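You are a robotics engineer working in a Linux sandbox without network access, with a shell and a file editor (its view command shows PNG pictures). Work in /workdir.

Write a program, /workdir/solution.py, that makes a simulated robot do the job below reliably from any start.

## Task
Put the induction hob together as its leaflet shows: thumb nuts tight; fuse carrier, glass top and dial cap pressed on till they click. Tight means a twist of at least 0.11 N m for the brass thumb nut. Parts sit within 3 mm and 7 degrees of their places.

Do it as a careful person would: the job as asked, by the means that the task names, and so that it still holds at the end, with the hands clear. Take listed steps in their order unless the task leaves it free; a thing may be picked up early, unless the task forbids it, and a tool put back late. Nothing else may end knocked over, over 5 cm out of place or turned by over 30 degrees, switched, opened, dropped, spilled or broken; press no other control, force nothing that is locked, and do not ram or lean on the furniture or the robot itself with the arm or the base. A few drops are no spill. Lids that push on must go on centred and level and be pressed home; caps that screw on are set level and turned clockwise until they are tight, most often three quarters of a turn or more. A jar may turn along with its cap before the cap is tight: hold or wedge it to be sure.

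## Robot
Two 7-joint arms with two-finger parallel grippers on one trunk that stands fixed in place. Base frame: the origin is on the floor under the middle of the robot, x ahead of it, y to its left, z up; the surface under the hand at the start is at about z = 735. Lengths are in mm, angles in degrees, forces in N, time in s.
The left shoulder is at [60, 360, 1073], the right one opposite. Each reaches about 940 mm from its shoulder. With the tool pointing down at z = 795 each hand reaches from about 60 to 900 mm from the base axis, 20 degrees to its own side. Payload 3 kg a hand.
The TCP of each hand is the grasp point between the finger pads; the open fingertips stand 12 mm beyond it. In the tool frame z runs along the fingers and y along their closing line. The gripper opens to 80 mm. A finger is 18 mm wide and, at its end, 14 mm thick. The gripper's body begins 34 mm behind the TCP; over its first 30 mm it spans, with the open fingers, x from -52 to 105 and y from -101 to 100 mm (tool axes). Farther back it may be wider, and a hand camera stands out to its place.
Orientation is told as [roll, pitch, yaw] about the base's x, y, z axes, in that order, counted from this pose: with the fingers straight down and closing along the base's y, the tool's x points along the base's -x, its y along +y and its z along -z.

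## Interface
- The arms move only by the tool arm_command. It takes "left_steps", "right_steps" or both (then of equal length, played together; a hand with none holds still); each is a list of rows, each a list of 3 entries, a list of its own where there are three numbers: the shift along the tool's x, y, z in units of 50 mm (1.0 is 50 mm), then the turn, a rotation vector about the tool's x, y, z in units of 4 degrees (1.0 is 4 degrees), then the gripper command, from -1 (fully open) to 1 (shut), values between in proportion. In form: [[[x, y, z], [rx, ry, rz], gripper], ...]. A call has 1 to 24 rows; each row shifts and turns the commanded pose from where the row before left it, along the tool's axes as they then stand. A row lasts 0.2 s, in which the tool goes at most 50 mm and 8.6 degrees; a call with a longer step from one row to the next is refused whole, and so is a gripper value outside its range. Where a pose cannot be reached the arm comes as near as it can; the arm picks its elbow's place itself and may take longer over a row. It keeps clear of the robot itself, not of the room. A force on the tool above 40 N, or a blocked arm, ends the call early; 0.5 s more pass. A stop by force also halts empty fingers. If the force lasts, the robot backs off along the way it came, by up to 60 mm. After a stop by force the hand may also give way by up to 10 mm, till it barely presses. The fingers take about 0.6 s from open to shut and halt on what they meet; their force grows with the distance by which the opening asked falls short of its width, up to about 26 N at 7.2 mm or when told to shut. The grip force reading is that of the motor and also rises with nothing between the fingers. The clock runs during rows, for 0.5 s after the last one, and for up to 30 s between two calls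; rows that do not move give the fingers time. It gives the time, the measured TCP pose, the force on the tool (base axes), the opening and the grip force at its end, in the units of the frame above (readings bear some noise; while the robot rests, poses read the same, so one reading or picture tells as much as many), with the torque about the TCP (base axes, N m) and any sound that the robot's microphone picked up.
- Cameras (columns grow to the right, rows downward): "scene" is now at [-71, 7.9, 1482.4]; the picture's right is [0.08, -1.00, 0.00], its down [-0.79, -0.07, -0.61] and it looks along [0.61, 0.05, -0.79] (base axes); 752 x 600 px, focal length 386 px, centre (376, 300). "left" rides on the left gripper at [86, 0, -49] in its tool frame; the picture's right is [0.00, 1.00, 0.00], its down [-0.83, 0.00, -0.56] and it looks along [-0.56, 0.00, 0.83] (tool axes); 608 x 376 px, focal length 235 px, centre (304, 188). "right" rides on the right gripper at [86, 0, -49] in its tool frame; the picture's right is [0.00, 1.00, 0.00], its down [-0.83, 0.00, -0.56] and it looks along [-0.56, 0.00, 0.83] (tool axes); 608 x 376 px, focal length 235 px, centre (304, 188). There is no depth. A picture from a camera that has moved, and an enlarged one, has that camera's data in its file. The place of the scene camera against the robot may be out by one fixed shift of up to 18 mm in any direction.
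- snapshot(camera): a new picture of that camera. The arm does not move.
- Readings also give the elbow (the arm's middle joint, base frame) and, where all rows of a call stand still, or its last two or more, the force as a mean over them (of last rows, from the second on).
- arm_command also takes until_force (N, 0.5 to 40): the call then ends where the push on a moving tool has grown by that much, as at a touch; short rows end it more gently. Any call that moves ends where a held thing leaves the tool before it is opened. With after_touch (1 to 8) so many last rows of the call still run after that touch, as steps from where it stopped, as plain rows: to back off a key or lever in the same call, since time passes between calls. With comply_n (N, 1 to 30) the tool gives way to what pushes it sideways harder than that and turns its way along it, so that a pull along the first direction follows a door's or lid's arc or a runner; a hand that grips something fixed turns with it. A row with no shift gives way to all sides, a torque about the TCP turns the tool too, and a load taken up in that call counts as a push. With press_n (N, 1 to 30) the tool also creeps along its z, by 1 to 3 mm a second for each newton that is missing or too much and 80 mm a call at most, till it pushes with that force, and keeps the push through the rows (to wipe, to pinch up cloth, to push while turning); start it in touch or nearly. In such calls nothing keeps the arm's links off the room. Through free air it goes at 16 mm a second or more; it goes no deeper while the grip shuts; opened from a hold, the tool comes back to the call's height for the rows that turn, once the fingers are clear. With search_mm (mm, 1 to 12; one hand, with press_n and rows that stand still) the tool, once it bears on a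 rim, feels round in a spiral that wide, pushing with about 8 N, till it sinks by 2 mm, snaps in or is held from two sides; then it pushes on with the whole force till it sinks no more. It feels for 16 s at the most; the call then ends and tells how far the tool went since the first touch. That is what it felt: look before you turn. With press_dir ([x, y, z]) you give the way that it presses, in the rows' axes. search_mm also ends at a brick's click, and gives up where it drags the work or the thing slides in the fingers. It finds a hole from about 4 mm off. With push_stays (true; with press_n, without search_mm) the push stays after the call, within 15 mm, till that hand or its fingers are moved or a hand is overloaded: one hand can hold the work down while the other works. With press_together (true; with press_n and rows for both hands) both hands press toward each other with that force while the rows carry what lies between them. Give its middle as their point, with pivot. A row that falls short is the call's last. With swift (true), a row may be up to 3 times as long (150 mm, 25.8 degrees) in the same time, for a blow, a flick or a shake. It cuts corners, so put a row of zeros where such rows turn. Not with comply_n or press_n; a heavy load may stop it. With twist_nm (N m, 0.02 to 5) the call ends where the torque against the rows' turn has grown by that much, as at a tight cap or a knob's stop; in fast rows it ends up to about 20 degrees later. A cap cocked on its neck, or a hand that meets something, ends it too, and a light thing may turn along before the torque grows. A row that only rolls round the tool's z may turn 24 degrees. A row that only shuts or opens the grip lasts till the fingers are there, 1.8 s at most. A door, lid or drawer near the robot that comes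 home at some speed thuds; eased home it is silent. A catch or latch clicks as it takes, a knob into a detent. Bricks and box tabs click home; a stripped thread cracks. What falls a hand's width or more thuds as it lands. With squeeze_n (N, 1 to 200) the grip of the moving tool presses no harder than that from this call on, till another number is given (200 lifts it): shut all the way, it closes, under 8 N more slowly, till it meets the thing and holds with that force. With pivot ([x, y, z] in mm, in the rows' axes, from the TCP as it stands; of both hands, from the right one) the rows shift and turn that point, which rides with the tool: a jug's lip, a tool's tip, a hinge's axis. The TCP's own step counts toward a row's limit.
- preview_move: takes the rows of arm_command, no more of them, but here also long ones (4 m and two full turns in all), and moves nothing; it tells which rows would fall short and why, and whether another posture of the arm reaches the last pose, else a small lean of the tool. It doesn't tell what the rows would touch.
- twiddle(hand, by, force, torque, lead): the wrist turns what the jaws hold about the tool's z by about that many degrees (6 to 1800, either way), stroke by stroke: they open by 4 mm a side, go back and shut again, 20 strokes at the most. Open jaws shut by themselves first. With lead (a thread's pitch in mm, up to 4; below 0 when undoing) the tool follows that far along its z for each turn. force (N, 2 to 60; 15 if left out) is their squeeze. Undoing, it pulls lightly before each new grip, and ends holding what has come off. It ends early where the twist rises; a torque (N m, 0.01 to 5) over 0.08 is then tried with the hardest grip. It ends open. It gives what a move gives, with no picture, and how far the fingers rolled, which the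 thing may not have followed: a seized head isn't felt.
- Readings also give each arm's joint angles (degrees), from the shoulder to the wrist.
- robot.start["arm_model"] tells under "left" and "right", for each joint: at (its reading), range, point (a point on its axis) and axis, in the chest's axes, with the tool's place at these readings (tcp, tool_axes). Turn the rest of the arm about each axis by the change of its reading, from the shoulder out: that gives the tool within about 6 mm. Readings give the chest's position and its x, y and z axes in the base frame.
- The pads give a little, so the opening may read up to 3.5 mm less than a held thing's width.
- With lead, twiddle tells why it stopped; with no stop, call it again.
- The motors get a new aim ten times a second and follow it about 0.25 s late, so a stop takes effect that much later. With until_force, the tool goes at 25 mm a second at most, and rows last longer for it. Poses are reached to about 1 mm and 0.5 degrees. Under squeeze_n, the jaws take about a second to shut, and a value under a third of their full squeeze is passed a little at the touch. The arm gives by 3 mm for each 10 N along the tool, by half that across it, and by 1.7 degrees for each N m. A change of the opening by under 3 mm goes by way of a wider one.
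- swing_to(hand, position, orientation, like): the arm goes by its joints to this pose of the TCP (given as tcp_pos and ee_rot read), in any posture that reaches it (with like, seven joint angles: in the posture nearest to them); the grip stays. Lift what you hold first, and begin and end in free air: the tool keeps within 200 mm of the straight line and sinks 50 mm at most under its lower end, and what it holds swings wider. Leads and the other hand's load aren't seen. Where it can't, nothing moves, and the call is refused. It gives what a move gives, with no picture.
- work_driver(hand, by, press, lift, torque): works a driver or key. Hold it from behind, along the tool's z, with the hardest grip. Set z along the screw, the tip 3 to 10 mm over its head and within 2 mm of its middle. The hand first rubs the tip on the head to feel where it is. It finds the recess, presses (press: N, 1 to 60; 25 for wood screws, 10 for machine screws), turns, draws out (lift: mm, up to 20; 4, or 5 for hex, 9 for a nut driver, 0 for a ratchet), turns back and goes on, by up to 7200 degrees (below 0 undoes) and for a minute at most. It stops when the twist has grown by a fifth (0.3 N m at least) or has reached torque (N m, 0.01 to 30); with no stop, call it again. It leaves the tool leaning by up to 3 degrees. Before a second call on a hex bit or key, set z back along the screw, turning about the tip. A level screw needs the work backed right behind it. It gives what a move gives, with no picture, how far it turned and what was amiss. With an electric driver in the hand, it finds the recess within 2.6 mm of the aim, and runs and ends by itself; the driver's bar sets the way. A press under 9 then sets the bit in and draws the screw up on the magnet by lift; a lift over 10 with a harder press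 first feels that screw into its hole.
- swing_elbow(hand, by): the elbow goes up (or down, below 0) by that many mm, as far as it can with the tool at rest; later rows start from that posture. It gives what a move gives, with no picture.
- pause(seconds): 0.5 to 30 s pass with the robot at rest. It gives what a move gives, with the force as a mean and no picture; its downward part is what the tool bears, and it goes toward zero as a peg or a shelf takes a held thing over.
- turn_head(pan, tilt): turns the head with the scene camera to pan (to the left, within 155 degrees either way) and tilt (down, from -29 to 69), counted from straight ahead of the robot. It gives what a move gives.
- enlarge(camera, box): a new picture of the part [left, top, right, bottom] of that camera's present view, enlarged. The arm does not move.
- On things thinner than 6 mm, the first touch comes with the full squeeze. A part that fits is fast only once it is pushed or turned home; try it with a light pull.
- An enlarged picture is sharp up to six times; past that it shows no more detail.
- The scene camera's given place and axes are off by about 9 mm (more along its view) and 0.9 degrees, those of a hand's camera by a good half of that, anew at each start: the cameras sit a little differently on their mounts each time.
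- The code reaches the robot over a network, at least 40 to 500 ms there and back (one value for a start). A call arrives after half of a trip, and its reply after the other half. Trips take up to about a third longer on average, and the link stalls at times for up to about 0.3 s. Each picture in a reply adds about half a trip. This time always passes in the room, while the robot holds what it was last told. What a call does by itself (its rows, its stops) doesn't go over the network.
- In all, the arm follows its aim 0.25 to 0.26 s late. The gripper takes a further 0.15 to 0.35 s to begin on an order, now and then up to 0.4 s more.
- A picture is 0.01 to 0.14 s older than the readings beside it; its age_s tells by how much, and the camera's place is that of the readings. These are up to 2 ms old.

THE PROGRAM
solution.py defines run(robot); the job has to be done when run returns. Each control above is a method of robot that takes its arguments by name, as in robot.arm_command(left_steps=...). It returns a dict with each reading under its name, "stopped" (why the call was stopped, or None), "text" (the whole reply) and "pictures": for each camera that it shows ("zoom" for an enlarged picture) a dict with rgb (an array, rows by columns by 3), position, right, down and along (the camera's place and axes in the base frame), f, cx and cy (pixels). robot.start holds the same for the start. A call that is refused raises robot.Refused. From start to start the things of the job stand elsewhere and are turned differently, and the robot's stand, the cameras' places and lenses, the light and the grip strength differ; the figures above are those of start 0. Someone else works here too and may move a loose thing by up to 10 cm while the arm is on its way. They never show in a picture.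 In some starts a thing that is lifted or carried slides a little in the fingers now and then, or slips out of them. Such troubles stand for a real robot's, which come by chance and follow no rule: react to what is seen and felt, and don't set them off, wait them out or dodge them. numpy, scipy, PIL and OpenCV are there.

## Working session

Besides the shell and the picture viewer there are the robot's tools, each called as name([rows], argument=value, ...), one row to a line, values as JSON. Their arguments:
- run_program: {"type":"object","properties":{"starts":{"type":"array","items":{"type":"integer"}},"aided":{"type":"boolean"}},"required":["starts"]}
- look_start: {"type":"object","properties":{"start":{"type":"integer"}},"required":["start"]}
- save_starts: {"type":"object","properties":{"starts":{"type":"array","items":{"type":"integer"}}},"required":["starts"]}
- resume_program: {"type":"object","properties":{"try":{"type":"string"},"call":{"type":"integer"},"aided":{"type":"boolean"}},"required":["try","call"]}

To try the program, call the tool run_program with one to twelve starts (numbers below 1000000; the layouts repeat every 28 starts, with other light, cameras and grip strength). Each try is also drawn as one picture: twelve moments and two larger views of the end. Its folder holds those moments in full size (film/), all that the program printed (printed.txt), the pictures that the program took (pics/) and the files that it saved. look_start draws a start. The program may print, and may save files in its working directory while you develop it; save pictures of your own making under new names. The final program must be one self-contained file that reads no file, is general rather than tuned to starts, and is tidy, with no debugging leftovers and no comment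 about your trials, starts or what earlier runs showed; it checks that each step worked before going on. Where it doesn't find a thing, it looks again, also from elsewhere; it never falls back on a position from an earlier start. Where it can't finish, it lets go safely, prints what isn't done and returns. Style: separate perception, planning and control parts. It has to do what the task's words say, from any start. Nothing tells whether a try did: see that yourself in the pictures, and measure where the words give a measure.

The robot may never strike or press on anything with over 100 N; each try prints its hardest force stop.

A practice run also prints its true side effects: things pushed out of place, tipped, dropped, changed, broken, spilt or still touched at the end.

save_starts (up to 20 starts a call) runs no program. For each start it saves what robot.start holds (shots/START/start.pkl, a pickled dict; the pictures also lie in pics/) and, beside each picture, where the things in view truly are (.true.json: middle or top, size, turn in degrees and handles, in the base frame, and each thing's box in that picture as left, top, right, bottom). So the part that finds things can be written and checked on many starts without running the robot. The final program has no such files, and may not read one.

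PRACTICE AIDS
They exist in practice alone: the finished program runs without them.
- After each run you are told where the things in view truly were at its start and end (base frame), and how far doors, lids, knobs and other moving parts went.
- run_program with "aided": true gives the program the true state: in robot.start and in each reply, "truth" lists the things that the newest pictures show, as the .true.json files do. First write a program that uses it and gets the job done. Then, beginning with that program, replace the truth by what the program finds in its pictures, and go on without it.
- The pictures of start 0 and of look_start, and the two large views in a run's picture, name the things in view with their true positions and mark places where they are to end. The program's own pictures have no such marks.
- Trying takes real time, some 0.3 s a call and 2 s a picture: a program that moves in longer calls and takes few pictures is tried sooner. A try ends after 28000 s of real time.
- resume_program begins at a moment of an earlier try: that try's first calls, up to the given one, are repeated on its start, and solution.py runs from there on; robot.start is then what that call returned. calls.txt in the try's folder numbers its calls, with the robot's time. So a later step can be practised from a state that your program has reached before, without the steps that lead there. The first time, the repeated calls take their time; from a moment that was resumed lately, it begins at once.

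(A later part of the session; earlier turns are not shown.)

```bash
cd /workdir; cat src/h_plan.py
```

```text
@dataclass(eq=False)
class Grip:
    """A tool pose in the frame of the thing that it holds.

    A thin thing may be met askew: the fingers turn it into line as they shut.
    """
    tool: np.ndarray
    handle: Handle
    lean: float
    skew: float
    cost: float

    @property
    def entry(self):
        """The tool's pose before the fingers shut."""
        middle = pose_of((self.handle.x, self.handle.y, 0))
        return middle @ flat_pose(0, 0, 0, self.skew) @ inverse(middle) @ self.tool

    def opening(self, margin, skewed=True):
        skew = np.radians(abs(self.skew) * skewed)
        return min(80.0, self.handle.width / np.cos(skew) + 28 * np.tan(skew) + 2 * margin)


PAD = np.array([(x, 0, z) for x in spaced(-9, 9, 1) for z in spaced(-6.5, 11.7, 1)])


@functools.lru_cache(maxsize=None)
def grips_of(kind):
    """All grips on a thing's handles, with the tool leaning about its closing line; the best first."""
    found = []
    for rank, handle in enumerate(HANDLES[kind]):
        bearings = range(0, 360, 30) if handle.closing is None else (handle.closing, handle.closing + 180)
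        skews = (0, 22, -22, 44, -44) if handle.width < 5 and kind != "base" else (0,)
        for closing, lean, skew in itertools.product(bearings, (0, 10, -10, 19, -19, 28, -28, 38, 47), skews):
            rotation = turn("z", closing - 90) @ turn("y", lean) @ TOOL_DOWN
            pad = PAD @ rotation.T
            height = handle.tips - pad[:, 2].min() + 0.5
            middle = pad[pad[:, 2] + height < handle.top].mean(0)
            cost = 0.25 * rank + abs(lean) / (30 if handle.closing is not None else 18) + abs(skew) / 15
            grip = Grip(pose_of((handle.x - middle[0], handle.y - middle[1], height), rotation), handle, lean, skew, cost)
            if SHAPES[kind].gap(apply(grip.entry, hand_points(round(grip.opening(2))))).min() > 0:
                found.append(grip)
    return sorted(found, key=lambda grip: grip.cost)


def holds_of(reaches, kind, lean=90):
    """Each arm with each grip on a thing, the best grips first."""
    return [(reach, grip) for grip in grips_of(kind) if abs(grip.lean) <= lean for reach in reaches]


def taking(reach, grip, pose, relief):
    """The cost of taking a thing, and the opening to come with; None where it is not possible."""
    for margin, cost in ((6, 0), (3, 0.4)):
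        found = stance(reach, pose @ grip.entry, grip.opening(margin), relief)
        if found:
            return found.cost + cost, grip.opening(margin)
    return None


def setting(reach, grip, goals, relief):
    """The cost of setting a thing down at the easiest of the goals, and that goal; None where it is not possible."""
    options = []
    for goal in goals:
        found = stance(reach, raised(goal, grip.handle.short) @ grip.tool, grip.opening(2, False), relief)
        if found:
            middle, eye = apply(goal, (grip.handle.x, grip.handle.y, grip.handle.tips)), apply(found.tool, CAMERA_IN_TOOL[:3, 3])
            blind = relief.headroom(np.linspace(middle, eye + 20 * UP, 60)[5:], 1) < 0
            options.append((found.cost + 0.8 * blind, goal))
    return min(options, key=lambda option: option[0], default=None)


def can_take(holds, pose, relief):
    return any(taking(reach, grip, pose, relief) for reach, grip in holds)


@dataclass
class Carry:
    """One hand takes a thing with one grip and sets it down at a goal."""
    reach: Reach
    grip: Grip
    goal: np.ndarray
    cost: float


def plan_carry(holds, pose, goals, relief, later=None):
    """The cheapest carry from a pose (None for a thing in hand) to one of the goals; later is the relief there."""
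    best = None
    for reach, grip in holds:
        if best and grip.cost + 0.4 > best.cost:
            break
        taken = (0.0,) if pose is None else taking(reach, grip, pose, relief)
        there = taken and setting(reach, grip, goals, later or relief)
        if there and (best is None or grip.cost + taken[0] + there[0] < best.cost):
            best = Carry(reach, grip, there[1], grip.cost + taken[0] + there[0])
    return best


def onward(holds, goals, relief):
    """The best of the holds with which a thing can be set down at one of the goals."""
    return list(itertools.islice((hold for hold in holds if setting(*hold, goals, relief)), 30))


def slides():
    """Ways in which a load may have slid between the pads."""
    return [pose_of((x, 0, z), turn("y", tilt)) for x, z, tilt in
            ((0, 0, 0), (0, 5, 0), (0, 0, 12), (0, 0, -12), (5, 2, 0), (-5, 2, 0), (0, 4, 25), (0, 4, -25))]


def misses():
    """Offsets with which to try a seat, should the part not go in where it was seen."""
    return [0 * UP] * 2 + [size * heading(angle + 45 * ring) for ring, size in enumerate((0.7, 1.3)) for angle in range(0, 360, 90)]


def plan_press(reaches, body, relief, present=None):
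    """An arm and a pose at which its shut fingers touch the top of a thing; None if there is none."""
    handle = HANDLES[body.kind][0]
    point, options = apply(body.pose, (handle.x, handle.y, handle.top)), []
    for reach, roll, lean in itertools.product(reaches, range(0, 360, 30), (0, 12, 24)):
        outward = bearing(point - reach.shoulder)
        rotation = turn("z", outward) @ turn("y", -lean) @ turn("z", yaw_of(body.pose) + roll - outward) @ TOOL_DOWN
        tips = np.array(list(itertools.product((-9, 9), (-14, 14), (11.7,)))) @ rotation.T
        tool = pose_of(point - tips[tips[:, 2] < tips[:, 2].min() + 1].mean(0), rotation)
        found = stance(reach, raised(tool, 3), 0, relief)
        if found:
            away = 0 if present is None else distance(tool, present) / 200 + angle_between(tool, present) / 200
            options.append((found.cost + lean / 10 + away, reach, tool))
    return min(options, key=lambda option: option[0])[1:] if options else None


def free_poses(hull, relief, yaws, price):
    """Poses on the table at which a hull has room, with unlike ones first by their price and their room."""
    table = relief.table
    spots = table.grid(12, 20)
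    clear = cv2.distanceTransform(np.uint8(relief.tenths <= 0), cv2.DIST_L2, 5)
    hull = hull[ConvexHull(hull[:, :2]).vertices] * (1, 1, 0)
    rim = np.linspace(hull, np.roll(hull, 1, 0), 1 + 48 // len(hull), endpoint=False).reshape(-1, 3)
    foot = np.vstack([rim, 0.8 * rim, 0.6 * rim, 0.35 * rim[::2], 0 * rim[:1]])
    rooms = []
    for yaw in yaws:
        points = spots[:, None] + foot @ turn("z", yaw).T
        cells = np.clip(np.round(apply(relief.to_cells, points)[..., :2]).astype(int), 0, np.subtract(clear.shape, 1))
        rooms.append(np.minimum(clear[cells[..., 0], cells[..., 1]], 2 * table.inset(points)).min(1))
    rooms = np.array(rooms)
    costs = np.where(rooms > 8, 30 / np.maximum(rooms, 1) + price(spots), np.inf)
    given = [[] for _ in yaws]
    for row, column in zip(*np.unravel_index(np.argsort(costs, axis=None), costs.shape)):
        if costs[row, column] == np.inf:
            return
        if all(np.linalg.norm(spots[column] - other) > 35 for other in given[row]):
            given[row].append(spots[column])
            yield flat_pose(*spots[column], yaws[row])


def spans_of(reaches, spots):
    return np.array([np.linalg.norm((spots - reach.shoulder)[:, :2], axis=1) for reach in reaches])


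def plan_staging(kind, holds, pose, relief, later, onward, attitude=np.eye(3)):
    """A carry to a free place on the table from where one of the onward holds can take the thing."""
    if pose is not None:
        holds = list(itertools.islice((hold for hold in holds if taking(*hold, pose, relief)), 10))

    def price(spots):
        spans = [spans_of({reach for reach, _ in group}, spots).min(0) for group in (holds, onward)]
        return sum(np.maximum(np.abs(span - 560) - 140, 0) / 60 for span in spans) + 40 / later.table.inset(spots).clip(1)

    lying, carries = pose_of((0, 0, -(SHAPES[kind].hull @ attitude[2]).min()), attitude), []
    yaws = range(0, 360, 90 if SYMMETRY.get(kind) == 0 and attitude[2, 2] == 1 else 30)
    places = free_poses(apply(lying, SHAPES[kind].hull), later, yaws, price) if holds and onward else ()
    for count, place in enumerate(itertools.islice(places, 400)):
        goal = place @ lying
        carry = plan_carry(holds, pose, [goal], relief, later)
        after = carry and plan_carry(onward, goal, [goal], later)
        if after:
            carries.append((carry.cost + after.cost + count / 60, carry))
        if len(carries) > 7:
            break
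    return min(carries, key=lambda item: item[0], default=(0, None))[1]


@functools.lru_cache(maxsize=None)
def clamping_faces(kind, axis):
    """Where the pads can bear when they close along one of a part's axes.

    Gives a frame with its y along that axis, a grid across it, and for each pair of faces their two heights
    and a map: 1 where both bear, and far below 0 where something stands in the way.
    """
    shape, frame, pairs = SHAPES[kind], np.roll(np.eye(3), axis - 1, 0), []
    grid = np.stack(np.meshgrid(*(np.arange(v.min() - 28, v.max() + 28, 0.5) for v in (shape.hull @ frame).T[::2]), indexing="ij"), -1)

    def gap(height):
        return shape.gap(np.insert(grid, 1, height, -1) @ frame.T)

    for low, high in {(round(c[:, axis].min(), 1), round(c[:, axis].max(), 1)) for c in (shape.hull, shape.bulk[0].corners)}:
        if high - low < 74:
            in_way = np.min([gap(y) for y in (low - 2, low - 8, high + 2, high + 8)], 0) < 1.5
            pairs.append((low, high, (np.maximum(gap(low + 0.25), gap(high - 0.25)) < 0) - 1000 * in_way))
    return frame, grid, pairs


@functools.lru_cache(maxsize=None)
def turning_grips(kind, before, after):
    """Grips on a part that keep the hand off the table whichever of two of its directions points up."""
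    shape, ups, found = SHAPES[kind], np.array([before, after]), []
    for axis in np.flatnonzero(np.abs(ups).max(0) < 0.15):
        frame, grid, pairs = clamping_faces(kind, axis)
        spots = grid[32:-32:3, 32:-32:3].reshape(-1, 2)
        for (low, high, face), side, angle in itertools.product(pairs, (0, 180), range(0, 360, 5)):
            rotation, hand = frame @ turn("y", angle) @ turn("z", side), hand_points(round(high - low + 6))
            places = np.insert(spots, 1, (low + high) / 2, 1) @ frame.T
            sunk = (hand @ rotation.T @ ups.T - 0.04 * np.abs(hand[:, :1])).min(0) - (shape.hull @ ups.T).min(0)
            clear = np.all(places @ ups.T + sunk > 1.2, 1) & np.all(ups @ rotation[:, 2] < -0.4)
            cells = np.round((spots[clear, None] + (PAD @ rotation.T @ frame)[:, ::2] - grid[0, 0]) / 0.5).astype(int)
            shares = face[cells[..., 0], cells[..., 1]].sum(1) / min((face > 0).sum() / 4, 250)
            if shares.max(initial=0) > 0.25:
                best = (np.minimum(shares, 1) - np.linalg.norm(places[clear] - shape.centre, axis=1) / 100).argmax()
                tool, cost = pose_of(places[clear][best], rotation), 0.5 / min(shares[best], 1) + 2 + (ups @ rotation[:, 2]).sum()
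                if shares[best] > 0.2 and shape.gap(apply(tool, hand)).min() > 1:
                    found.append(Grip(tool, Handle(0, 0, shape.centre[2], shape.high[2], high - low), 0, 0, cost))
    return sorted(found, key=lambda grip: grip.cost)


@functools.lru_cache(maxsize=None)
def turnings(kind, before, goes):
    """The first goes that set a tipped part upright within so many: the grips for each, and the attitude to let go in.

    The part may be let go while it still leans, if it then falls the right way.
    """
    found = []
    for after in resting_ups(kind):
        angle = np.degrees(np.arccos(np.clip(np.dot(unit(before), unit(after)), -1, 1)))
        if 20 < angle < 125 and (after[2] > 0.75 or (goes > 1 and turnings(kind, after, goes - 1))):
            axis = unit(np.cross(after, before))
            for share in (0, 0.3, 0.5, 0.7):
                short = share * min(steadiness(kind, after, np.cross(unit(after), axis)), angle)
                up = from_rotvec(np.radians(short) * axis) @ unit(after)
                grips = turning_grips(kind, before, tuple(up.round(3)))
                found += [(grips[0].cost + short / 40 + share, grips, attitude_of(up))] if grips else []
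    return [option[1:] for option in sorted(found, key=lambda option: option[0])]


def plan_righting(reaches, body, relief):
    """A carry that turns a tipped part nearer to upright, or else brings it to where that can be done."""
    def holds(grips):
        return [(reach, grip) for grip in grips for reach in reaches]

    up = nearest_up(body.kind, body.pose)
    options = next(filter(None, (turnings(body.kind, up, goes) for goes in (1, 2, 3))), [])
    plans = [(holds(grips), holds(grips), attitude) for grips, attitude in options]
    plans += [(holds(turning_grips(body.kind, up, up)), holds(grips), attitude_of(unit(up))) for grips, _ in options[:2]]
    return next(filter(None, (plan_staging(body.kind, now, body.pose, relief, relief, then, attitude)
                              for now, then, attitude in plans)), None)


def plan_stand(reaches, base, glass, relief):
    """A free place on the table to which both hands can carry the base, and where glass and cap can be put on."""
    seats = {seat.kind: seat for seat in LEAFLET}
    caps, bare = holds_of(reaches, "cap", 0)[:8], Relief(relief.table, [body for body in relief.bodies if body.kind != "glass"])

    def price(spots):
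        spans = spans_of(reaches, spots)
        return (np.maximum(spans - 600, 0).sum(0) / 60 + np.maximum(420 - spans, 0).sum(0) / 40
                + np.linalg.norm((spots - glass[:3, 3])[:, :2], axis=1) / 300)

    plans = []
    yaws = yaw_of(glass) + np.array([0, -15, 15, -30, 30, -45, 45, -65, 65, -90, 90])
    for count, goal in enumerate(itertools.islice(free_poses(SHAPES["glass"].hull, relief, yaws, price), 200)):
        on_top = goal @ seats["glass"].pose
        cap = plan_carry(caps, None, seats["cap"].poses(on_top @ SHAFT_ON_GLASS), relief)
        first = cap and plan_cradles(reaches, "base", [base, goal], relief)
        second = first and plan_cradles(reaches, "glass", [glass, on_top], bare)
        if second:
            plans.append((first[0] + second[0] + count / 40 + abs(wrap(yaw_of(goal) - yaw_of(glass))) / 60, goal))
        if len(plans) > 5:
            break
    return min(plans, key=lambda plan: plan[0], default=(0, None))[1]


def glass_on_rest(rest, shift, relief):
    """The pose of the glass when it is set down that far along its rest; one end may come to lie on the base."""
    half, bars = SHAPES["glass"].high, SHAPES["rest"].high
    corners = np.array([(1, 1, 0), (1, -1, 0), (-1, -1, 0), (-1, 1, 0)]) * (half - 1)
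    rim = np.linspace(corners, np.roll(corners, 1, 0), 200).reshape(-1, 3)
    hinge = rest @ pose_of((-np.sign(shift) * bars[0], 0, bars[2]))
    for tilt in np.arange(0, 6, 0.2):
        pose = hinge @ pose_of(rotation=turn("y", -np.sign(shift) * tilt)) @ inverse(hinge) @ rest @ pose_of((shift, 0, bars[2]))
        if relief.headroom(apply(pose, rim), 0) > -0.8:
            return pose
    return None


def plan_view(reach, point, far, relief, present, facing=None, slant=0.0, lowest=0.0):
    """A stance from which the hand's camera, about that far away, has the point in the middle of its view."""
    outward, options = bearing(point - reach.shoulder), []
    for back, roll, lean in itertools.product((0, 14, 28, 42), range(0, 360, 30), (14, 24, 34)):
        sight = turn("z", outward) @ turn("y", -back)
        rotation = sight @ turn("z", roll) @ turn("y", lean) @ TOOL_DOWN
        tool = pose_of(point + far * sight[:, 2] - rotation @ CAMERA_IN_TOOL[:3, 3], rotation)
        turned = abs(wrap(roll - facing)) / 25 if facing is not None else angle_between(tool, present) / 150
        options.append((abs(back - slant) / 12 + (34 - lean) / 40 + turned, raised(tool, max(0.0, lowest - tool[2, 3]))))
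    best = None
    for cost, tool in sorted(options, key=lambda option: option[0]):
        if best and cost > best.cost:
            break
        eye = apply(tool, CAMERA_IN_TOOL[:3, 3])
        if relief.headroom(apply(tool, hand_points(80)), 14) < 25:
            continue
        found = stance(reach, tool, 80, relief)
        if found and found.posture.slack > 6:
            found.cost += cost + 3 * any(b.hides(point[None], eye)[0] for b in relief.bodies if b.shape.radius > 150)
            best = found if best is None or found.cost < best.cost else best
    return best


def plan_route(reach, start, joints, goal, points, relief, level=False):
    """Up, round the shoulder and down again, as low as the points that ride with the tool allow.

    Gives the poses, the posture over the goal, and whether the arm can follow the poses between.
    """
    floors = [relief.headroom(apply(pose, points), 14) for pose in (start, goal)]
    if distance(start, goal) < 60 and angle_between(start, goal) < 20 and min(floors) > 8:
        return [goal], reach.solve(goal), True
    for height in np.arange(min(start[2, 3], goal[2, 3]), relief.table.z + 460, 12):
        first, last = (raised(pose, max(0.0, height - pose[2, 3])) for pose in (start, goal))
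        posture = reach.solve(last) if min(relief.headroom(apply(p, points), 14) for p in (first, last)) > 14 else None
        if posture is None:
            continue
        arc = reach.arc(first, joints, last, posture.joints, level)
        if all(relief.headroom(apply(pose, points), 14) > 14 for pose in arc):
            postures = [(pose, reach.solve(pose)) for pose in arc[::2]]
            if all(relief.headroom(arm_points(*pair), 14) > 0 for pair in postures if pair[1]):
                return [first, *arc, goal], posture, all(pair[1] for pair in postures)
    return None
```

```bash
cd /workdir; cat src/k_hand.py src/l_look.py
```

```text
# ======================================================================================
# Control: one hand's moves, grips and pictures
# ======================================================================================

class Trouble(Exception):
    """A step did not go as planned."""


class Lost(Trouble):
    """A thing is not where it was thought to be; it is to be looked for near a pose."""

    def __init__(self, body, near=None):
        super().__init__(f"the {body.kind} is not where it was")
        self.body, self.near = body, apply(body.pose if near is None else near, body.shape.centre)


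class Link:
    """Passes calls to the robot, and keeps its newest readings and the sounds that it heard."""

    def __init__(self, robot):
        self.robot, self.readings, self.sounds = robot, robot.start, []

    def call(self, name, **arguments):
        try:
            reply = getattr(self.robot, name)(**arguments)
        except self.robot.Refused as refusal:
            raise Trouble(f"{name} was refused: {refusal}") from refusal
        if "left_tcp_pos" in reply:
            self.readings = reply
        self.sounds += [line for line in reply["text"].splitlines() if line.startswith("heard")]
        return reply

    def clicked(self):
        return any("click" in sound or "snap" in sound for sound in self.sounds)


def fell_short(reply):
    return "out of reach" in reply["text"]


class Hand:
    def __init__(self, link, side):
        self.link, self.side = link, side
        start = link.robot.start
        self.reach = Reach(side, start["arm_model"][side], start["chest position"])
        self.mount, self.bias = Mount(), np.zeros(3)
        self.asked = 80.0
        self.load = self.grip = self.hold = None  # the body held, the grip on it, and its pose in the tool's frame

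    def reading(self, name):
        return np.array(self.link.readings[f"{self.side}_{name}"], float)

    @property
    def tool(self):
        """The tool's pose, in the same terms as the poses of this hand's camera."""
        rotation = Rotation.from_euler("xyz", self.reading("ee_rot"), degrees=True).as_matrix()
        return pose_of(self.reading("tcp_pos") - self.bias, rotation @ TOOL_DOWN)

    @property
    def opening(self):
        return float(self.reading("gripper_width"))

    def spans(self, width):
        """Whether the shut fingers have something of that width between them."""
        return max(0.6, width - 4.5) < self.opening < width + 3

    def row(self, shift=(0, 0, 0), rotvec=(0, 0, 0)):
        return [[float(v) / 50 for v in shift], [float(np.degrees(v)) / 4 for v in rotvec], 1 - self.asked / 40]

    def rows(self, path, step=48.0, count=1):
        """Rows that lead from the present pose through the path; count is the least number for each leg."""
        rows, last = [], self.tool
        for goal in path:
            pieces = max(distance(last, goal) / step, angle_between(last, goal) / min(8.4, step / 2))
            pieces, start = max(count, int(np.ceil(pieces))), last
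            for share in np.arange(1, pieces + 1) / pieces:
                pose = blend(start, goal, share)
                change = inverse(last) @ pose
                rows.append(self.row(change[:3, 3], to_rotvec(change[:3, :3])))
                last = pose
        return rows

    def play(self, rows, **options):
        """Plays the rows, up to the first call that ends early, and gives the last reply."""
        for first in range(0, len(rows), 24):
            reply = self.link.call("arm_command", **{f"{self.side}_steps": rows[first:first + 24]}, **options)
            self.check_load()
            if reply["stopped"] or fell_short(reply):
                break
        return reply

    def check_load(self):
        if self.load and self.opening < max(0.6, self.grip.handle.width / 4):
            body, self.load = self.load, None
            raise Lost(body, self.tool @ self.hold)

    def move(self, *path, step=48.0):
        """Moves through free air."""
        reply = self.play(self.rows(path, step))
        if reply["stopped"]:
            raise Trouble(f"the {self.side} hand was stopped on its way")
        if fell_short(reply) and distance(self.tool, path[-1]) > 2:
            self.reach.barred.append(path[-1])
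            raise Trouble(f"the {self.side} arm does not reach its goal")

    def feel(self, goal, step, force):
        """Moves till it meets that force; whether it did."""
        reply = self.play(self.rows([goal], step), until_force=force)
        if fell_short(reply) and distance(self.tool, goal) > 2:
            self.reach.barred.append(goal)
            raise Trouble(f"the {self.side} arm does not reach its goal")
        return bool(reply["stopped"])

    def jaws(self, opening, **options):
        self.asked = float(np.clip(opening, 0, 80))
        self.play([self.row()], **options)

    def descend(self, goal, fine=0.3):
        """Comes down on the goal in steps, each of which corrects the last, and ends in line with it."""
        for height in (9, 3, 1.2, 0.5, 0):
            aim = raised(goal, height)
            if self.tool[2, 3] > aim[2, 3] or height == 0:
                here = raised(self.tool, aim[2, 3] - self.tool[2, 3])
                self.move(blend(here, aim, 0.7 if distance(here, aim) < 1 else 1.0), step=20)
                if height < 2 and np.linalg.norm((self.tool - goal)[:2, 3]) < fine and angle_between(self.tool, goal) < fine:
                    return

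    def rise(self, height, step=48.0):
        """Goes straight up, as far as the arm can."""
        self.play(self.rows([raised(self.tool, height)], step))

    def travel(self, goal, relief, points=None, level=False):
        """Goes to the goal over everything in between; points are those of the load, in the tool's frame."""
        own = [hand_points(round(opening))[::2] for opening in (self.opening, self.asked)]
        points = np.vstack(own if points is None else [*own, points])
        route = plan_route(self.reach, self.tool, self.reading("joint angles"), goal, points, relief, level)
        if route is None or (level and not route[2]):
            self.reach.barred.append(goal)
            raise Trouble(f"the {self.side} hand finds no way to its goal")
        path, posture, smooth = route
        step, over = 25.0 if level else 48.0, path[max(0, len(path) - 2)]
        if self.play(self.rows(path[:-1] or path if smooth else path[:1], step))["stopped"]:
            raise Trouble(f"the {self.side} hand was stopped on its way")
        if distance(self.tool, over) > 12 or angle_between(self.tool, over) > 4:
            self.reach.barred.append(goal)
            if level:
                raise Trouble(f"the {self.side} arm can't keep its load level")
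            self.swing(over, posture, relief)
            self.reach.barred.pop()
        if distance(self.tool, goal) > 4 or angle_between(self.tool, goal) > 2:
            self.move(goal, step=step)

    def swing(self, goal, posture, relief):
        """Goes by the joints, high above the table, where rows can't follow."""
        high = relief.table.z + 370
        over = raised(goal, max(0.0, high - goal[2, 3]))
        self.rise(max(0.0, high - self.tool[2, 3]))
        angles = Rotation.from_matrix(over[:3, :3] @ TOOL_DOWN).as_euler("xyz", degrees=True)
        self.link.call("swing_to", hand=self.side, position=(over[:3, 3] + self.bias).tolist(), orientation=angles.tolist(),
                       like=(self.reach.solve(over) or posture).joints.tolist())
        self.check_load()

    def picture(self, data):
        picture = Picture(data, self.mount)
        picture.screens = [Body("hand", picture.stated @ inverse(CAMERA_IN_TOOL), hand_shape(round(self.opening)))]
        return picture

    def snapshot(self):
        picture = self.picture(self.link.call("snapshot", camera=self.side)["pictures"][self.side])
        self.bias = self.bias + 0.6 * (self.tool - picture.screens[0].pose)[:3, 3]
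        return picture

    def enlarge(self, whole, points, most=5.0):
        """An enlarged picture of the part of the whole view that holds the points."""
        size = np.array(whole.rgb.shape[1::-1])
        pixels = np.clip(whole.project(points), 0, size)
        extent = np.ceil(size * np.clip(((np.ptp(pixels, axis=0) + 4) / size).max(), 1 / most, 1))
        corner = np.clip(np.round((pixels.min(0) + pixels.max(0) - extent) / 2), 0, size - extent)
        box_ = [int(v) for v in (*corner, *(corner + extent))]
        return self.picture(self.link.call("enlarge", camera=self.side, box=box_)["pictures"]["zoom"])

    def pictures(self, points, margin=8.0):
        """The whole view and, if the points take up little of it, an enlarged picture of them."""
        whole = self.snapshot()
        points = np.vstack([points + margin * heading(angle) for angle in range(0, 360, 90)])
        extent = np.ptp(np.clip(whole.project(points), 0, whole.rgb.shape[1::-1]), axis=0)
        small = 0 < (extent / whole.rgb.shape[1::-1]).max() < 0.7
        return [whole, self.enlarge(whole, points)] if small else [whole]


# ======================================================================================
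# Control: looking with the hands' cameras
# ======================================================================================

class Crew:
    """The two hands and what they know. One hand works at a time, while the other waits aside."""
    TABLE_HEIGHT, TALLEST = 735.0, 280.0

    def __init__(self, robot):
        self.link = Link(robot)
        self.hands = [Hand(self.link, side) for side in ("left", "right")]
        self.reaches = [hand.reach for hand in self.hands]
        self.scene = Scene(find_table([Picture(robot.start["pictures"]["scene"], Mount())], self.TABLE_HEIGHT))
        self.scene.bodies += [Body("column", pose_of(reach.shoulder - 360 * UP)) for reach in self.reaches]
        self.surveyed = False
        self._relief = None, None

    def relief(self, *without):
        bodies = self.scene.without(*without, *(hand.load for hand in self.hands if hand.load))
        state = [self.surveyed, self.scene.table, *(np.round(b.pose[:3] * (100, 100, 100, 2)).tobytes() for b in bodies)]
        if state != self._relief[0]:
            self._relief = state, Relief(self.scene.table, bodies, 0 if self.surveyed else self.TALLEST)
        return self._relief[1]

    def park(self, hand):
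        sign = hand.reach.sign
        aside = hand.reach.from_polar((550, -12 * sign, self.TABLE_HEIGHT + 600, 0, 0, 33 * sign))
        if distance(hand.tool, aside) > 40:
            hand.asked = 80.0
            hand.travel(aside, self.relief())
            if abs(hand.reading("joint angles")[2]) > 80:
                with contextlib.suppress(Trouble):
                    hand.swing(aside, hand.reach.solve(aside), self.relief())

    def use(self, reach):
        """The hand of that arm, once the other one is out of its way."""
        for hand in self.hands:
            if hand.reach is not reach:
                self.park(hand)
        return self.hands[self.reaches.index(reach)]

    def view(self, point, far, hands=None, **options):
        """Brings the hand that can do it best to look at a point; None if neither can."""
        for _ in range(3):
            plans = [(plan_view(hand.reach, point, far, self.relief(), hand.tool, **options), hand) for hand in hands or self.hands]
            plans = [(plan.cost + hand.reach.span(point) / 400, plan.tool, hand) for plan, hand in plans if plan]
            if not plans:
                break
            _, tool, hand = min(plans, key=lambda plan: plan[0])
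            self.use(hand.reach).asked = 80.0
            try:
                hand.travel(tool, self.relief())
                return hand
            except Trouble:
                hand.reach.barred.append(tool)
        return None


class Finder:
    """Looks for the things that are missing or have been moved."""

    def __init__(self, crew):
        self.crew, self.scene = crew, crew.scene

    def overview(self, **options):
        """Pictures of the whole table from high above."""
        crew, points, pictures = self.crew, [], []
        for point in self.scene.table.grid(330):
            reach = min(crew.reaches, key=lambda arm: arm.span(point))
            point = point - max(0.0, reach.span(point) - 800) * unit((point - reach.shoulder) * (1, 1, 0))
            if all(np.linalg.norm(point - other) > 130 for _, other in points):
                points.append((crew.reaches.index(reach), point))
        for side, point in sorted(points, key=lambda item: (item[0], item[1][0])):
            hand = crew.view(point, 400, [crew.hands[side]], **options)
            if hand:
                pictures.append(hand.snapshot())
        return pictures

    def search(self, pictures):
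        """Adds the missing parts that the pictures show, with a close look at the small and the doubtful ones."""
        scene = self.scene
        evidences = [Evidence(picture, scene.table) for picture in pictures]
        merits = recognise(scene.missing(), evidences, scene.bodies, scene.floor, least=0.2)
        sure = [body for body in merits if merits[body] > 0.55 and body.shape.radius > 35]
        scene.bodies += sure
        spots = [body.centre for body in merits if body not in sure]
        spots += [apply(body.pose, (x, 0, 10)) for body in scene.bodies if body.kind == "rack" for x in (-50, 50)]
        inspected = []
        for spot in (spots + odd_spots(evidences, scene.table, scene.bodies))[:22]:
            if scene.missing() and not scene.explains(spot) and all(np.linalg.norm(spot - other) > 25 for other in inspected):
                inspected.append(spot)
                scene.bodies += self.inspect(spot, scene.missing(), scene.bodies)

    def inspect(self, spot, kinds, known, far=190, about=60):
        """The things of these kinds that a close look at a spot shows."""
        hand = self.crew.view(spot, far)
        if hand is None:
            return []
        picture = hand.pictures(spot[None], about)[-1]
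        found = recognise(kinds, [Evidence(picture, self.scene.table)], known, self.scene.floor, least=0.35)
        return [body for body in found if picture.shows(body.cloud).mean() > 0.6]

    def confirm(self, body, pictures):
        """Fits a thing at rest anew, before it is touched."""
        scene = self.scene
        starts = [body.pose @ change for change in lookalikes(body.kind)]
        if not scene.refit(body, pictures, scene.belief(body), (6, 3, 1.5, 0.7, 0.4), 0.58, starts):
            raise Lost(body)

    def find_again(self, body, near):
        """Looks for a thing in ever wider circles."""
        scene = self.scene
        scene.parents.pop(body, None)
        known, large = scene.without(body), body.shape.radius > 100
        near = np.array([*near[:2], scene.floor(None if large else near) + 10])
        looks = [(near, 340 if large else 240, 200)] + [(near + 85 * heading(a), 300 if large else 210, 110) for a in (45, 135, 225, 315)]
        for spot, far, about in looks:
            found = self.inspect(spot, [body.kind], known, far, about)
            if found:
                return scene.move(body, found[0].pose)
        evidences = [Evidence(picture, scene.table) for picture in self.overview()]
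        likely = [other.centre for other in recognise([body.kind], evidences, known, scene.floor, least=0.2)]
        for spot in (likely + odd_spots(evidences, scene.table, known))[:10]:
            found = self.inspect(spot, [body.kind], known, 190 + body.shape.radius, 60 + body.shape.radius)
            if found:
                return scene.move(body, found[0].pose)
        raise Trouble(f"the {body.kind} is not to be found")


class Survey:
    """Finds the table and everything on it, and calibrates the hands' cameras on the way."""

    def __init__(self, crew):
        self.crew, self.pictures = crew, []

    def run(self):
        crew, scene = self.crew, self.crew.scene
        for hand in crew.hands:
            picture = hand.snapshot()
            calibrate_on_fingers(hand.enlarge(picture, picture.screens[0].cloud))
        self.pictures = Finder(crew).overview(lowest=scene.table.z + crew.TALLEST + 45)
        scene.table = find_table(self.pictures, scene.table.z, scene.table)
        evidences = [Evidence(picture, scene.table) for picture in self.pictures]
        for kind, height in (("glass", SHAPES["rest"].high[2]), ("base", 0)):
            found = recognise([kind], evidences, scene.bodies, lambda _: scene.table.z + height, least=0.15)
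            if not found:
                raise Trouble(f"the {kind} is not to be seen")
            scene.bodies += found
        for evidence in evidences:
            evidence.explain(scene.bodies)
        leaflet = find_leaflet(evidences, scene.table)
        if leaflet:
            fit({leaflet: LYING}, self.pictures, scene.bodies, (6, 3, 1.5))
            scene.bodies.append(leaflet)
        crew.surveyed = True
        self.calibrate()
        scene.bodies.append(Body("rest", raised(scene.first("glass").pose, -SHAPES["rest"].high[2])))
        scene.bodies += recognise(["coil", "main board", "key board", "rack"], evidences, scene.bodies, scene.floor)
        Finder(crew).search(self.pictures[:len(evidences)])

    def calibrate(self):
        """Each hand looks at the glass from several sides; that fixes its camera's mount and the table's height."""
        crew, scene = self.crew, self.crew.scene
        glass, base = scene.first("glass"), scene.first("base")
        for hand in crew.hands:
            for facing, far, along, slant in ((90, 290, 0, 14), (0, 200, 60, 0), (0, 270, 0, 42), (-90, 290, -60, 28), (-150, 220, 0, 0)):
                if crew.view(apply(glass.pose, (along, 0, 30)), far, [hand], facing=-hand.reach.sign * facing, slant=slant):
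                    self.pictures.append(hand.snapshot())
        calibrate_on_glass(glass, base, self.pictures, scene.bodies, [hand.mount for hand in crew.hands])
        scene.table.pose[2, 3] = glass.pose[2, 3] - SHAPES["rest"].high[2]
```

```bash
cd /workdir; cat src/m_handle.py src/n_pair.py
```

```text
# ======================================================================================
# Control: taking, carrying and seating a part
# ======================================================================================

class Handler:
    """Moves things with one hand. Each method begins from whatever state an earlier try has left."""

    def __init__(self, crew, finder):
        self.crew, self.scene, self.finder = crew, crew.scene, finder

    def holder(self, body):
        return next((hand for hand in self.crew.hands if hand.load is body), None)

    def fetch(self, body, holds, goals):
        """Gets a thing into a hand that can set it down at one of the goals, if need be by way of a free place."""
        crew = self.crew
        for _ in range(5):
            hand, relief = self.holder(body), crew.relief(body)
            if hand:
                own = [hold for hold in holds if hold[0] is hand.reach and hold[1] is hand.grip]
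                carry = plan_carry(own, None, goals, relief)
                if carry:
                    return hand, carry.goal
                self.put_aside(body, [(hand.reach, hand.grip)], onward(holds, goals, relief))
            elif plan_carry(holds, body.pose, goals, relief):
                self.take(body, lambda: plan_carry(holds, body.pose, goals, crew.relief(body)))
            else:
                self.put_aside(body, holds_of(crew.reaches, body.kind), onward(holds, goals, relief))
        raise Trouble(f"no grip on the {body.kind} leads to its place")

    def put_aside(self, body, holds, later_holds, later=None):
        """Sets a thing down at a free place from where one of the later holds can take it."""
        def plan():
            relief = self.crew.relief(body)
            return plan_staging(body.kind, holds, None if self.holder(body) else body.pose, relief, later or relief, later_holds)

        carry = plan() if self.holder(body) else self.take(body, plan)
        if carry is None:
            raise Trouble(f"there is no free place for the {body.kind}")
        self.set_down(self.holder(body), carry.goal)

    def take(self, body, plan):
        """Looks at a thing from just above, grips it and lifts it a little; plan gives the carry for its pose."""
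        crew, carry = self.crew, plan()
        for _ in range(3):
            if carry is None:
                break
            hand, planned = crew.use(carry.reach), body.pose
            hand.asked = taking(carry.reach, carry.grip, planned, crew.relief(body))[1]
            hand.travel(raised(planned @ carry.grip.entry, 70), crew.relief())
            self.finder.confirm(body, hand.pictures(body.cloud))
            if SYMMETRY.get(body.kind) == 0:
                self.scene.move(body, pose_of(body.pose[:3, 3], planned[:3, :3]))
            taken = taking(carry.reach, carry.grip, body.pose, crew.relief(body))
            if taken and distance(planned, body.pose) < 15 and angle_between(planned, body.pose) < 12:
                self.grasp(hand, body, carry.grip, taken[1])
                return carry
            carry = plan()
        raise Trouble(f"the {body.kind} can't be gripped")

    def grasp(self, hand, body, grip, opening):
        goal = body.pose @ grip.entry
        clear = max(8.0, body.cloud[:, 2].max() - apply(goal, (0, 0, 12))[2] + 3)
        hand.asked = opening
        hand.move(raised(goal, clear + 6))
        hand.move(raised(goal, clear))
        if hand.feel(goal, 3, 6) and distance(hand.tool, goal) > 2.5:
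            hand.reach.barred.append(goal)
            raise Trouble(f"the fingers met something beside the {body.kind}")
        hand.jaws(0)
        if not hand.spans(grip.handle.width):
            hand.jaws(opening)
            raise Lost(body)
        hand.load, hand.grip, hand.hold = body, grip, inverse(grip.tool)
        self.scene.parents.pop(body, None)
        hand.move(raised(hand.tool, 14), step=4)
        self.see_load(hand)

    def see_load(self, hand, pictures=None):
        """Finds how the load sits in the fingers, where it may have slid."""
        body, scene = hand.load, self.scene
        pictures = pictures or hand.pictures(apply(hand.tool @ hand.hold, body.shape.hull), 3)
        tool = pictures[0].screens[0].pose
        scene.move(body, tool @ hand.hold)
        firm, slid = (Belief(spread, tool[:3, :3]) for spread in ((0.6, 0.5, 0.6, 0.4, 1.0, 1.0), (3, 0.5, 3, 2, 6, 2)))
        best = scene.trial(body, body.pose, pictures, firm, (2, 1, 0.5, 0.3))
        for count, slide in enumerate(slides()):
            if best[0] > (0.68 if count else 0.88):
                break
            other = scene.trial(body, tool @ slide @ hand.hold, pictures, slid, (4, 2, 1, 0.5, 0.3))
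            best = other if other[0] > best[0] + 0.04 else best
        if best[0] < 0.42:
            raise Trouble(f"the {body.kind} sits wrongly in the fingers")
        scene.move(body, best[1])
        hand.hold = inverse(tool) @ body.pose

    def bring(self, hand, pose):
        body = hand.load
        hand.travel(pose @ inverse(hand.hold), self.crew.relief(), apply(hand.hold, body.shape.cloud[::5]), body.kind == "base")

    def let_go(self, hand, height=60):
        body, grip = hand.load, hand.grip
        self.scene.move(body, hand.tool @ hand.hold)
        hand.load = None
        hand.jaws(grip.opening(2.5, False))
        hand.rise(22, 6)
        hand.rise(height - 22)

    def set_down(self, hand, goal):
        """Carries the load to a flat place."""
        body, scene = hand.load, self.scene
        self.bring(hand, raised(goal, 20))
        self.see_load(hand)
        tool = goal @ inverse(hand.hold)
        hand.descend(raised(tool, 4), 1.0)
        hand.feel(raised(tool, -6), 1, 5 if body.kind == "base" else 3)
        self.let_go(hand)
        scene.move(body, resting(body.kind, np.eye(3), np.array([*body.centre[:2], goal[2, 3]]), yaw_of(body.pose)))
        self.finder.confirm(body, hand.pictures(body.cloud))

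    def seat(self, body, seat):
        """Carries a part over its seat, lines it up by sight and lowers it; gives the hand, which still holds it."""
        scene, parent = self.scene, self.scene.first(seat.parent)
        hand, goal = self.fetch(body, holds_of(self.crew.reaches, body.kind, seat.lean), seat.poses(parent.pose))
        self.bring(hand, raised(goal, seat.entry + 22))
        for height in (22, 7):
            hand.descend(raised(goal, seat.entry + height) @ inverse(hand.hold), 2.0)
            goal = self.line_up(hand, seat, goal)
        for miss in misses():
            tool = shifted(goal, miss) @ inverse(hand.hold)
            hand.descend(raised(tool, seat.entry + 1.5))
            if self.lower(hand, seat, tool) < seat.entry - 2:
                scene.parents[body] = parent
                return hand
            hand.move(raised(hand.tool, 8), step=4)
            goal = self.line_up(hand, seat, goal)
        raise Trouble(f"the {body.kind} does not go into its seat")

    def line_up(self, hand, seat, goal):
        """Sees the load and its seat in the same pictures, and gives the pose that it is to have."""
        body = hand.load
        pictures = hand.pictures(np.vstack([apply(pose, body.shape.hull) for pose in (hand.tool @ hand.hold, goal)]), 12)
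        self.see_load(hand, pictures)
        self.see_parent(seat, pictures)
        return seat.nearest(self.scene.first(seat.parent).pose, body.pose)

    def see_parent(self, seat, pictures):
        scene = self.scene
        base, parent = scene.first("base"), scene.first(seat.parent)
        if not scene.refit(base, pictures, Belief((5, 5, 1.5, 0.2, 0.2, 3))):
            raise Lost(base)
        if parent is not base and scene.first("glass") not in scene.parents:
            if not scene.refit(parent, pictures, Belief((1, 1, 0.5, 0.3, 0.3, 0.7)), (1.5, 0.7, 0.4)):
                raise Lost(parent)

    @staticmethod
    def lower(hand, seat, tool):
        """Lowers the load till it meets something: how high above its seat that is."""
        short = hand.grip.handle.short
        stages = ((max(short, seat.entry - 3.5), 0.8, 4), (short + 2.5, 2, 6), (short or -3, 1, 5))
        if seat.fastening == "click":
            stages = ((-8, 0.8, 16),)
        for height, step, force in stages:
            if hand.tool[2, 3] > tool[2, 3] + height and hand.feel(raised(tool, height), step, force):
                break
        return hand.tool[2, 3] - tool[2, 3]

    def error(self, body, seat, hand):
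        """How far a part is from its seat, in mm and degrees, as that hand sees it."""
        scene, parent = self.scene, self.scene.first(seat.parent)
        released = inverse(parent.pose) @ body.pose
        scene.move(body, seat.nearest(parent.pose, body.pose))
        pictures = hand.pictures(body.cloud, 12)
        self.see_parent(seat, pictures)
        starts = [parent.pose @ released, raised(body.pose, seat.entry)]
        if not scene.refit(body, pictures, Belief((0.7, 0.7, 4, 3, 3, 3)), least=0.5, starts=starts):
            raise Lost(body)
        right = seat.nearest(parent.pose, body.pose)
        return distance(right, body.pose), angle_between(right, body.pose)

    def press(self, body, force, hand=None):
        """Presses on the middle of a thing's handle with shut fingers."""
        crew = self.crew
        found = plan_press(crew.reaches, body, crew.relief(), hand and hand.tool)
        if found is None:
            raise Trouble(f"the {body.kind} can't be pressed")
        hand, tool = crew.use(found[0]), found[1]
        hand.asked = 0.0
        hand.travel(raised(tool, 30), crew.relief())
        hand.move(raised(tool, 4))
        hand.feel(raised(tool, -14 - force / 3), 1, force)
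        hand.rise(45)
        hand.jaws(60)
        return hand


class Pair:
    """Both hands, carrying the glass between them by two of its corners."""
    SQUEEZE = 22.0
    GIVE = 0.15  # mm for each newton

    def __init__(self, crew, finder):
        self.crew, self.scene, self.finder = crew, crew.scene, finder
        self.hands, self.link = crew.hands, crew.link
        self.glass, self.grips = crew.scene.first("glass"), None

    @property
    def squeeze(self):
        left, right = self.hands
        line = unit((right.tool[:3, 3] - left.tool[:3, 3]) * (1, 1, 0))
        return float((right.reading("force") - left.reading("force")) @ line / 2)

    @property
    def push(self):
        """The downward push of both hands together; below zero while they bear a weight."""
        return float(sum(hand.reading("force")[2] for hand in self.hands))

    def move(self, goals, step=25.0, count=1, **options):
        count = max(count, *(len(hand.rows([goal], step)) for hand, goal in zip(self.hands, goals)))
        rows = {f"{hand.side}_steps": hand.rows([goal], step, count) for hand, goal in zip(self.hands, goals)}
        return self.link.call("arm_command", **rows, **options)

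    @staticmethod
    def spread(tools, by):
        line = unit((tools[1][:3, 3] - tools[0][:3, 3]) * (1, 1, 0))
        return shifted(tools[0], -by * line), shifted(tools[1], by * line)

    def pictures(self):
        return [hand.snapshot() for hand in self.hands]

    def take(self, goals):
        """Straddles two corners of the glass, so that it can be carried to the goals, and presses them together."""
        crew, glass = self.crew, self.glass
        plan = plan_cradles(crew.reaches, [glass.pose, *goals], crew.relief(glass))
        if plan is None:
            raise Trouble("the hands can't hold the glass on its way")
        for hand in self.hands:
            crew.park(hand)
        for hand, tool in zip(self.hands, self.spread([glass.pose @ grip for grip in plan[1]], 6)):
            hand.asked = CRADLE_OPENING
            hand.travel(raised(tool, 70), crew.relief())
        self.finder.confirm(glass, self.pictures())
        wide = self.spread([glass.pose @ grip for grip in plan[1]], 6)
        self.move([raised(tool, 32) for tool in wide])
        if self.move(wide, step=4, until_force=8)["stopped"]:
            raise Trouble("the fingers met something beside the glass")
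        self.move([hand.tool for hand in self.hands], count=9, press_n=self.SQUEEZE, press_together=True)
        self.grips = [inverse(glass.pose) @ hand.tool for hand in self.hands]
        if self.squeeze < self.SQUEEZE / 2:
            raise Trouble("the hands did not close on the glass")

    def carry(self, pose, step=20.0):
        """Carries the glass in a straight line, leg by leg; the gap between the hands is trimmed to keep the squeeze."""
        start = self.glass.pose
        legs = int(max(distance(start, pose) / 40, angle_between(start, pose) / 8)) + 1
        for leg in range(1, legs + 1):
            self.glass.pose = blend(start, pose, leg / legs)
            goals = [self.glass.pose @ grip for grip in self.grips]
            gap = distance(*(hand.tool for hand in self.hands)) + 2 * self.GIVE * (self.squeeze - self.SQUEEZE)
            reply = self.move(self.spread(goals, (gap - distance(*goals)) / 2), step)
            if self.squeeze < 5:
                raise Lost(self.glass)
            if reply["stopped"] or fell_short(reply):
                raise Trouble("the hands were stopped with the glass")

    def see_glass(self, pictures):
        """Finds how the glass sits between the hands."""
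        if self.scene.refit(self.glass, pictures, Belief((3, 3, 2, 1.5, 1.5, 1)), (4, 2, 1, 0.5)):
            self.grips = [inverse(self.glass.pose) @ hand.tool for hand in self.hands]

    def bring(self, goal):
        """Lifts the glass over what is in its way and holds it above the goal."""
        glass, relief = self.glass, self.crew.relief(self.glass)
        under = np.vstack([glass.shape.skin * (1, 1, 0)] + [apply(grip, hand_points(CRADLE_OPENING)[::3]) for grip in self.grips])
        way = [blend(glass.pose, goal, share) for share in np.linspace(0, 1, 12)]
        height = max(pose[2, 3] - relief.headroom(apply(pose, under), 6) for pose in way) + 12
        height = max(height, glass.pose[2, 3] + 12, goal[2, 3] + 12)
        self.carry(raised(glass.pose, 10), 4)
        self.see_glass(self.pictures())
        self.carry(raised(glass.pose, height - glass.pose[2, 3]), 10)
        self.carry(raised(goal, height - goal[2, 3]))

    def lower(self, goal, begin, force):
        """Lowers the glass from that height over the goal till the hands push with that force, or it clicks."""
        for height in np.arange(begin, -8, -1.5):
            self.carry(raised(goal, height), 3)
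            if self.push > force or self.link.clicked():
                return

    def release(self):
        if self.grips:
            self.grips = None
            self.move(self.spread([hand.tool for hand in self.hands], 10), step=4)
        self.move([raised(hand.tool, 70) for hand in self.hands])

    def lay(self, goal):
        """Lays the glass down on its rest."""
        self.take([goal])
        self.bring(goal)
        self.see_glass(self.pictures())
        self.lower(goal, 3, -2)
        self.release()
        self.glass.pose = goal
        self.finder.confirm(self.glass, self.pictures())

    def put_on(self, seat):
        """Puts the glass on the base and presses it home."""
        base = self.scene.first("base")
        self.take([base.pose @ seat.pose])
        self.bring(base.pose @ seat.pose)
        for height in (seat.entry + 8, seat.entry + 2):
            self.carry(raised(base.pose @ seat.pose, height), 8)
            pictures = self.pictures()
            self.see_glass(pictures)
            if not self.scene.refit(base, pictures, Belief((3, 3, 0.5, 0.1, 0.1, 1.5))):
                raise Lost(base)
        self.link.sounds.clear()
        self.lower(base.pose @ seat.pose, seat.entry, 22)
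        self.release()
```

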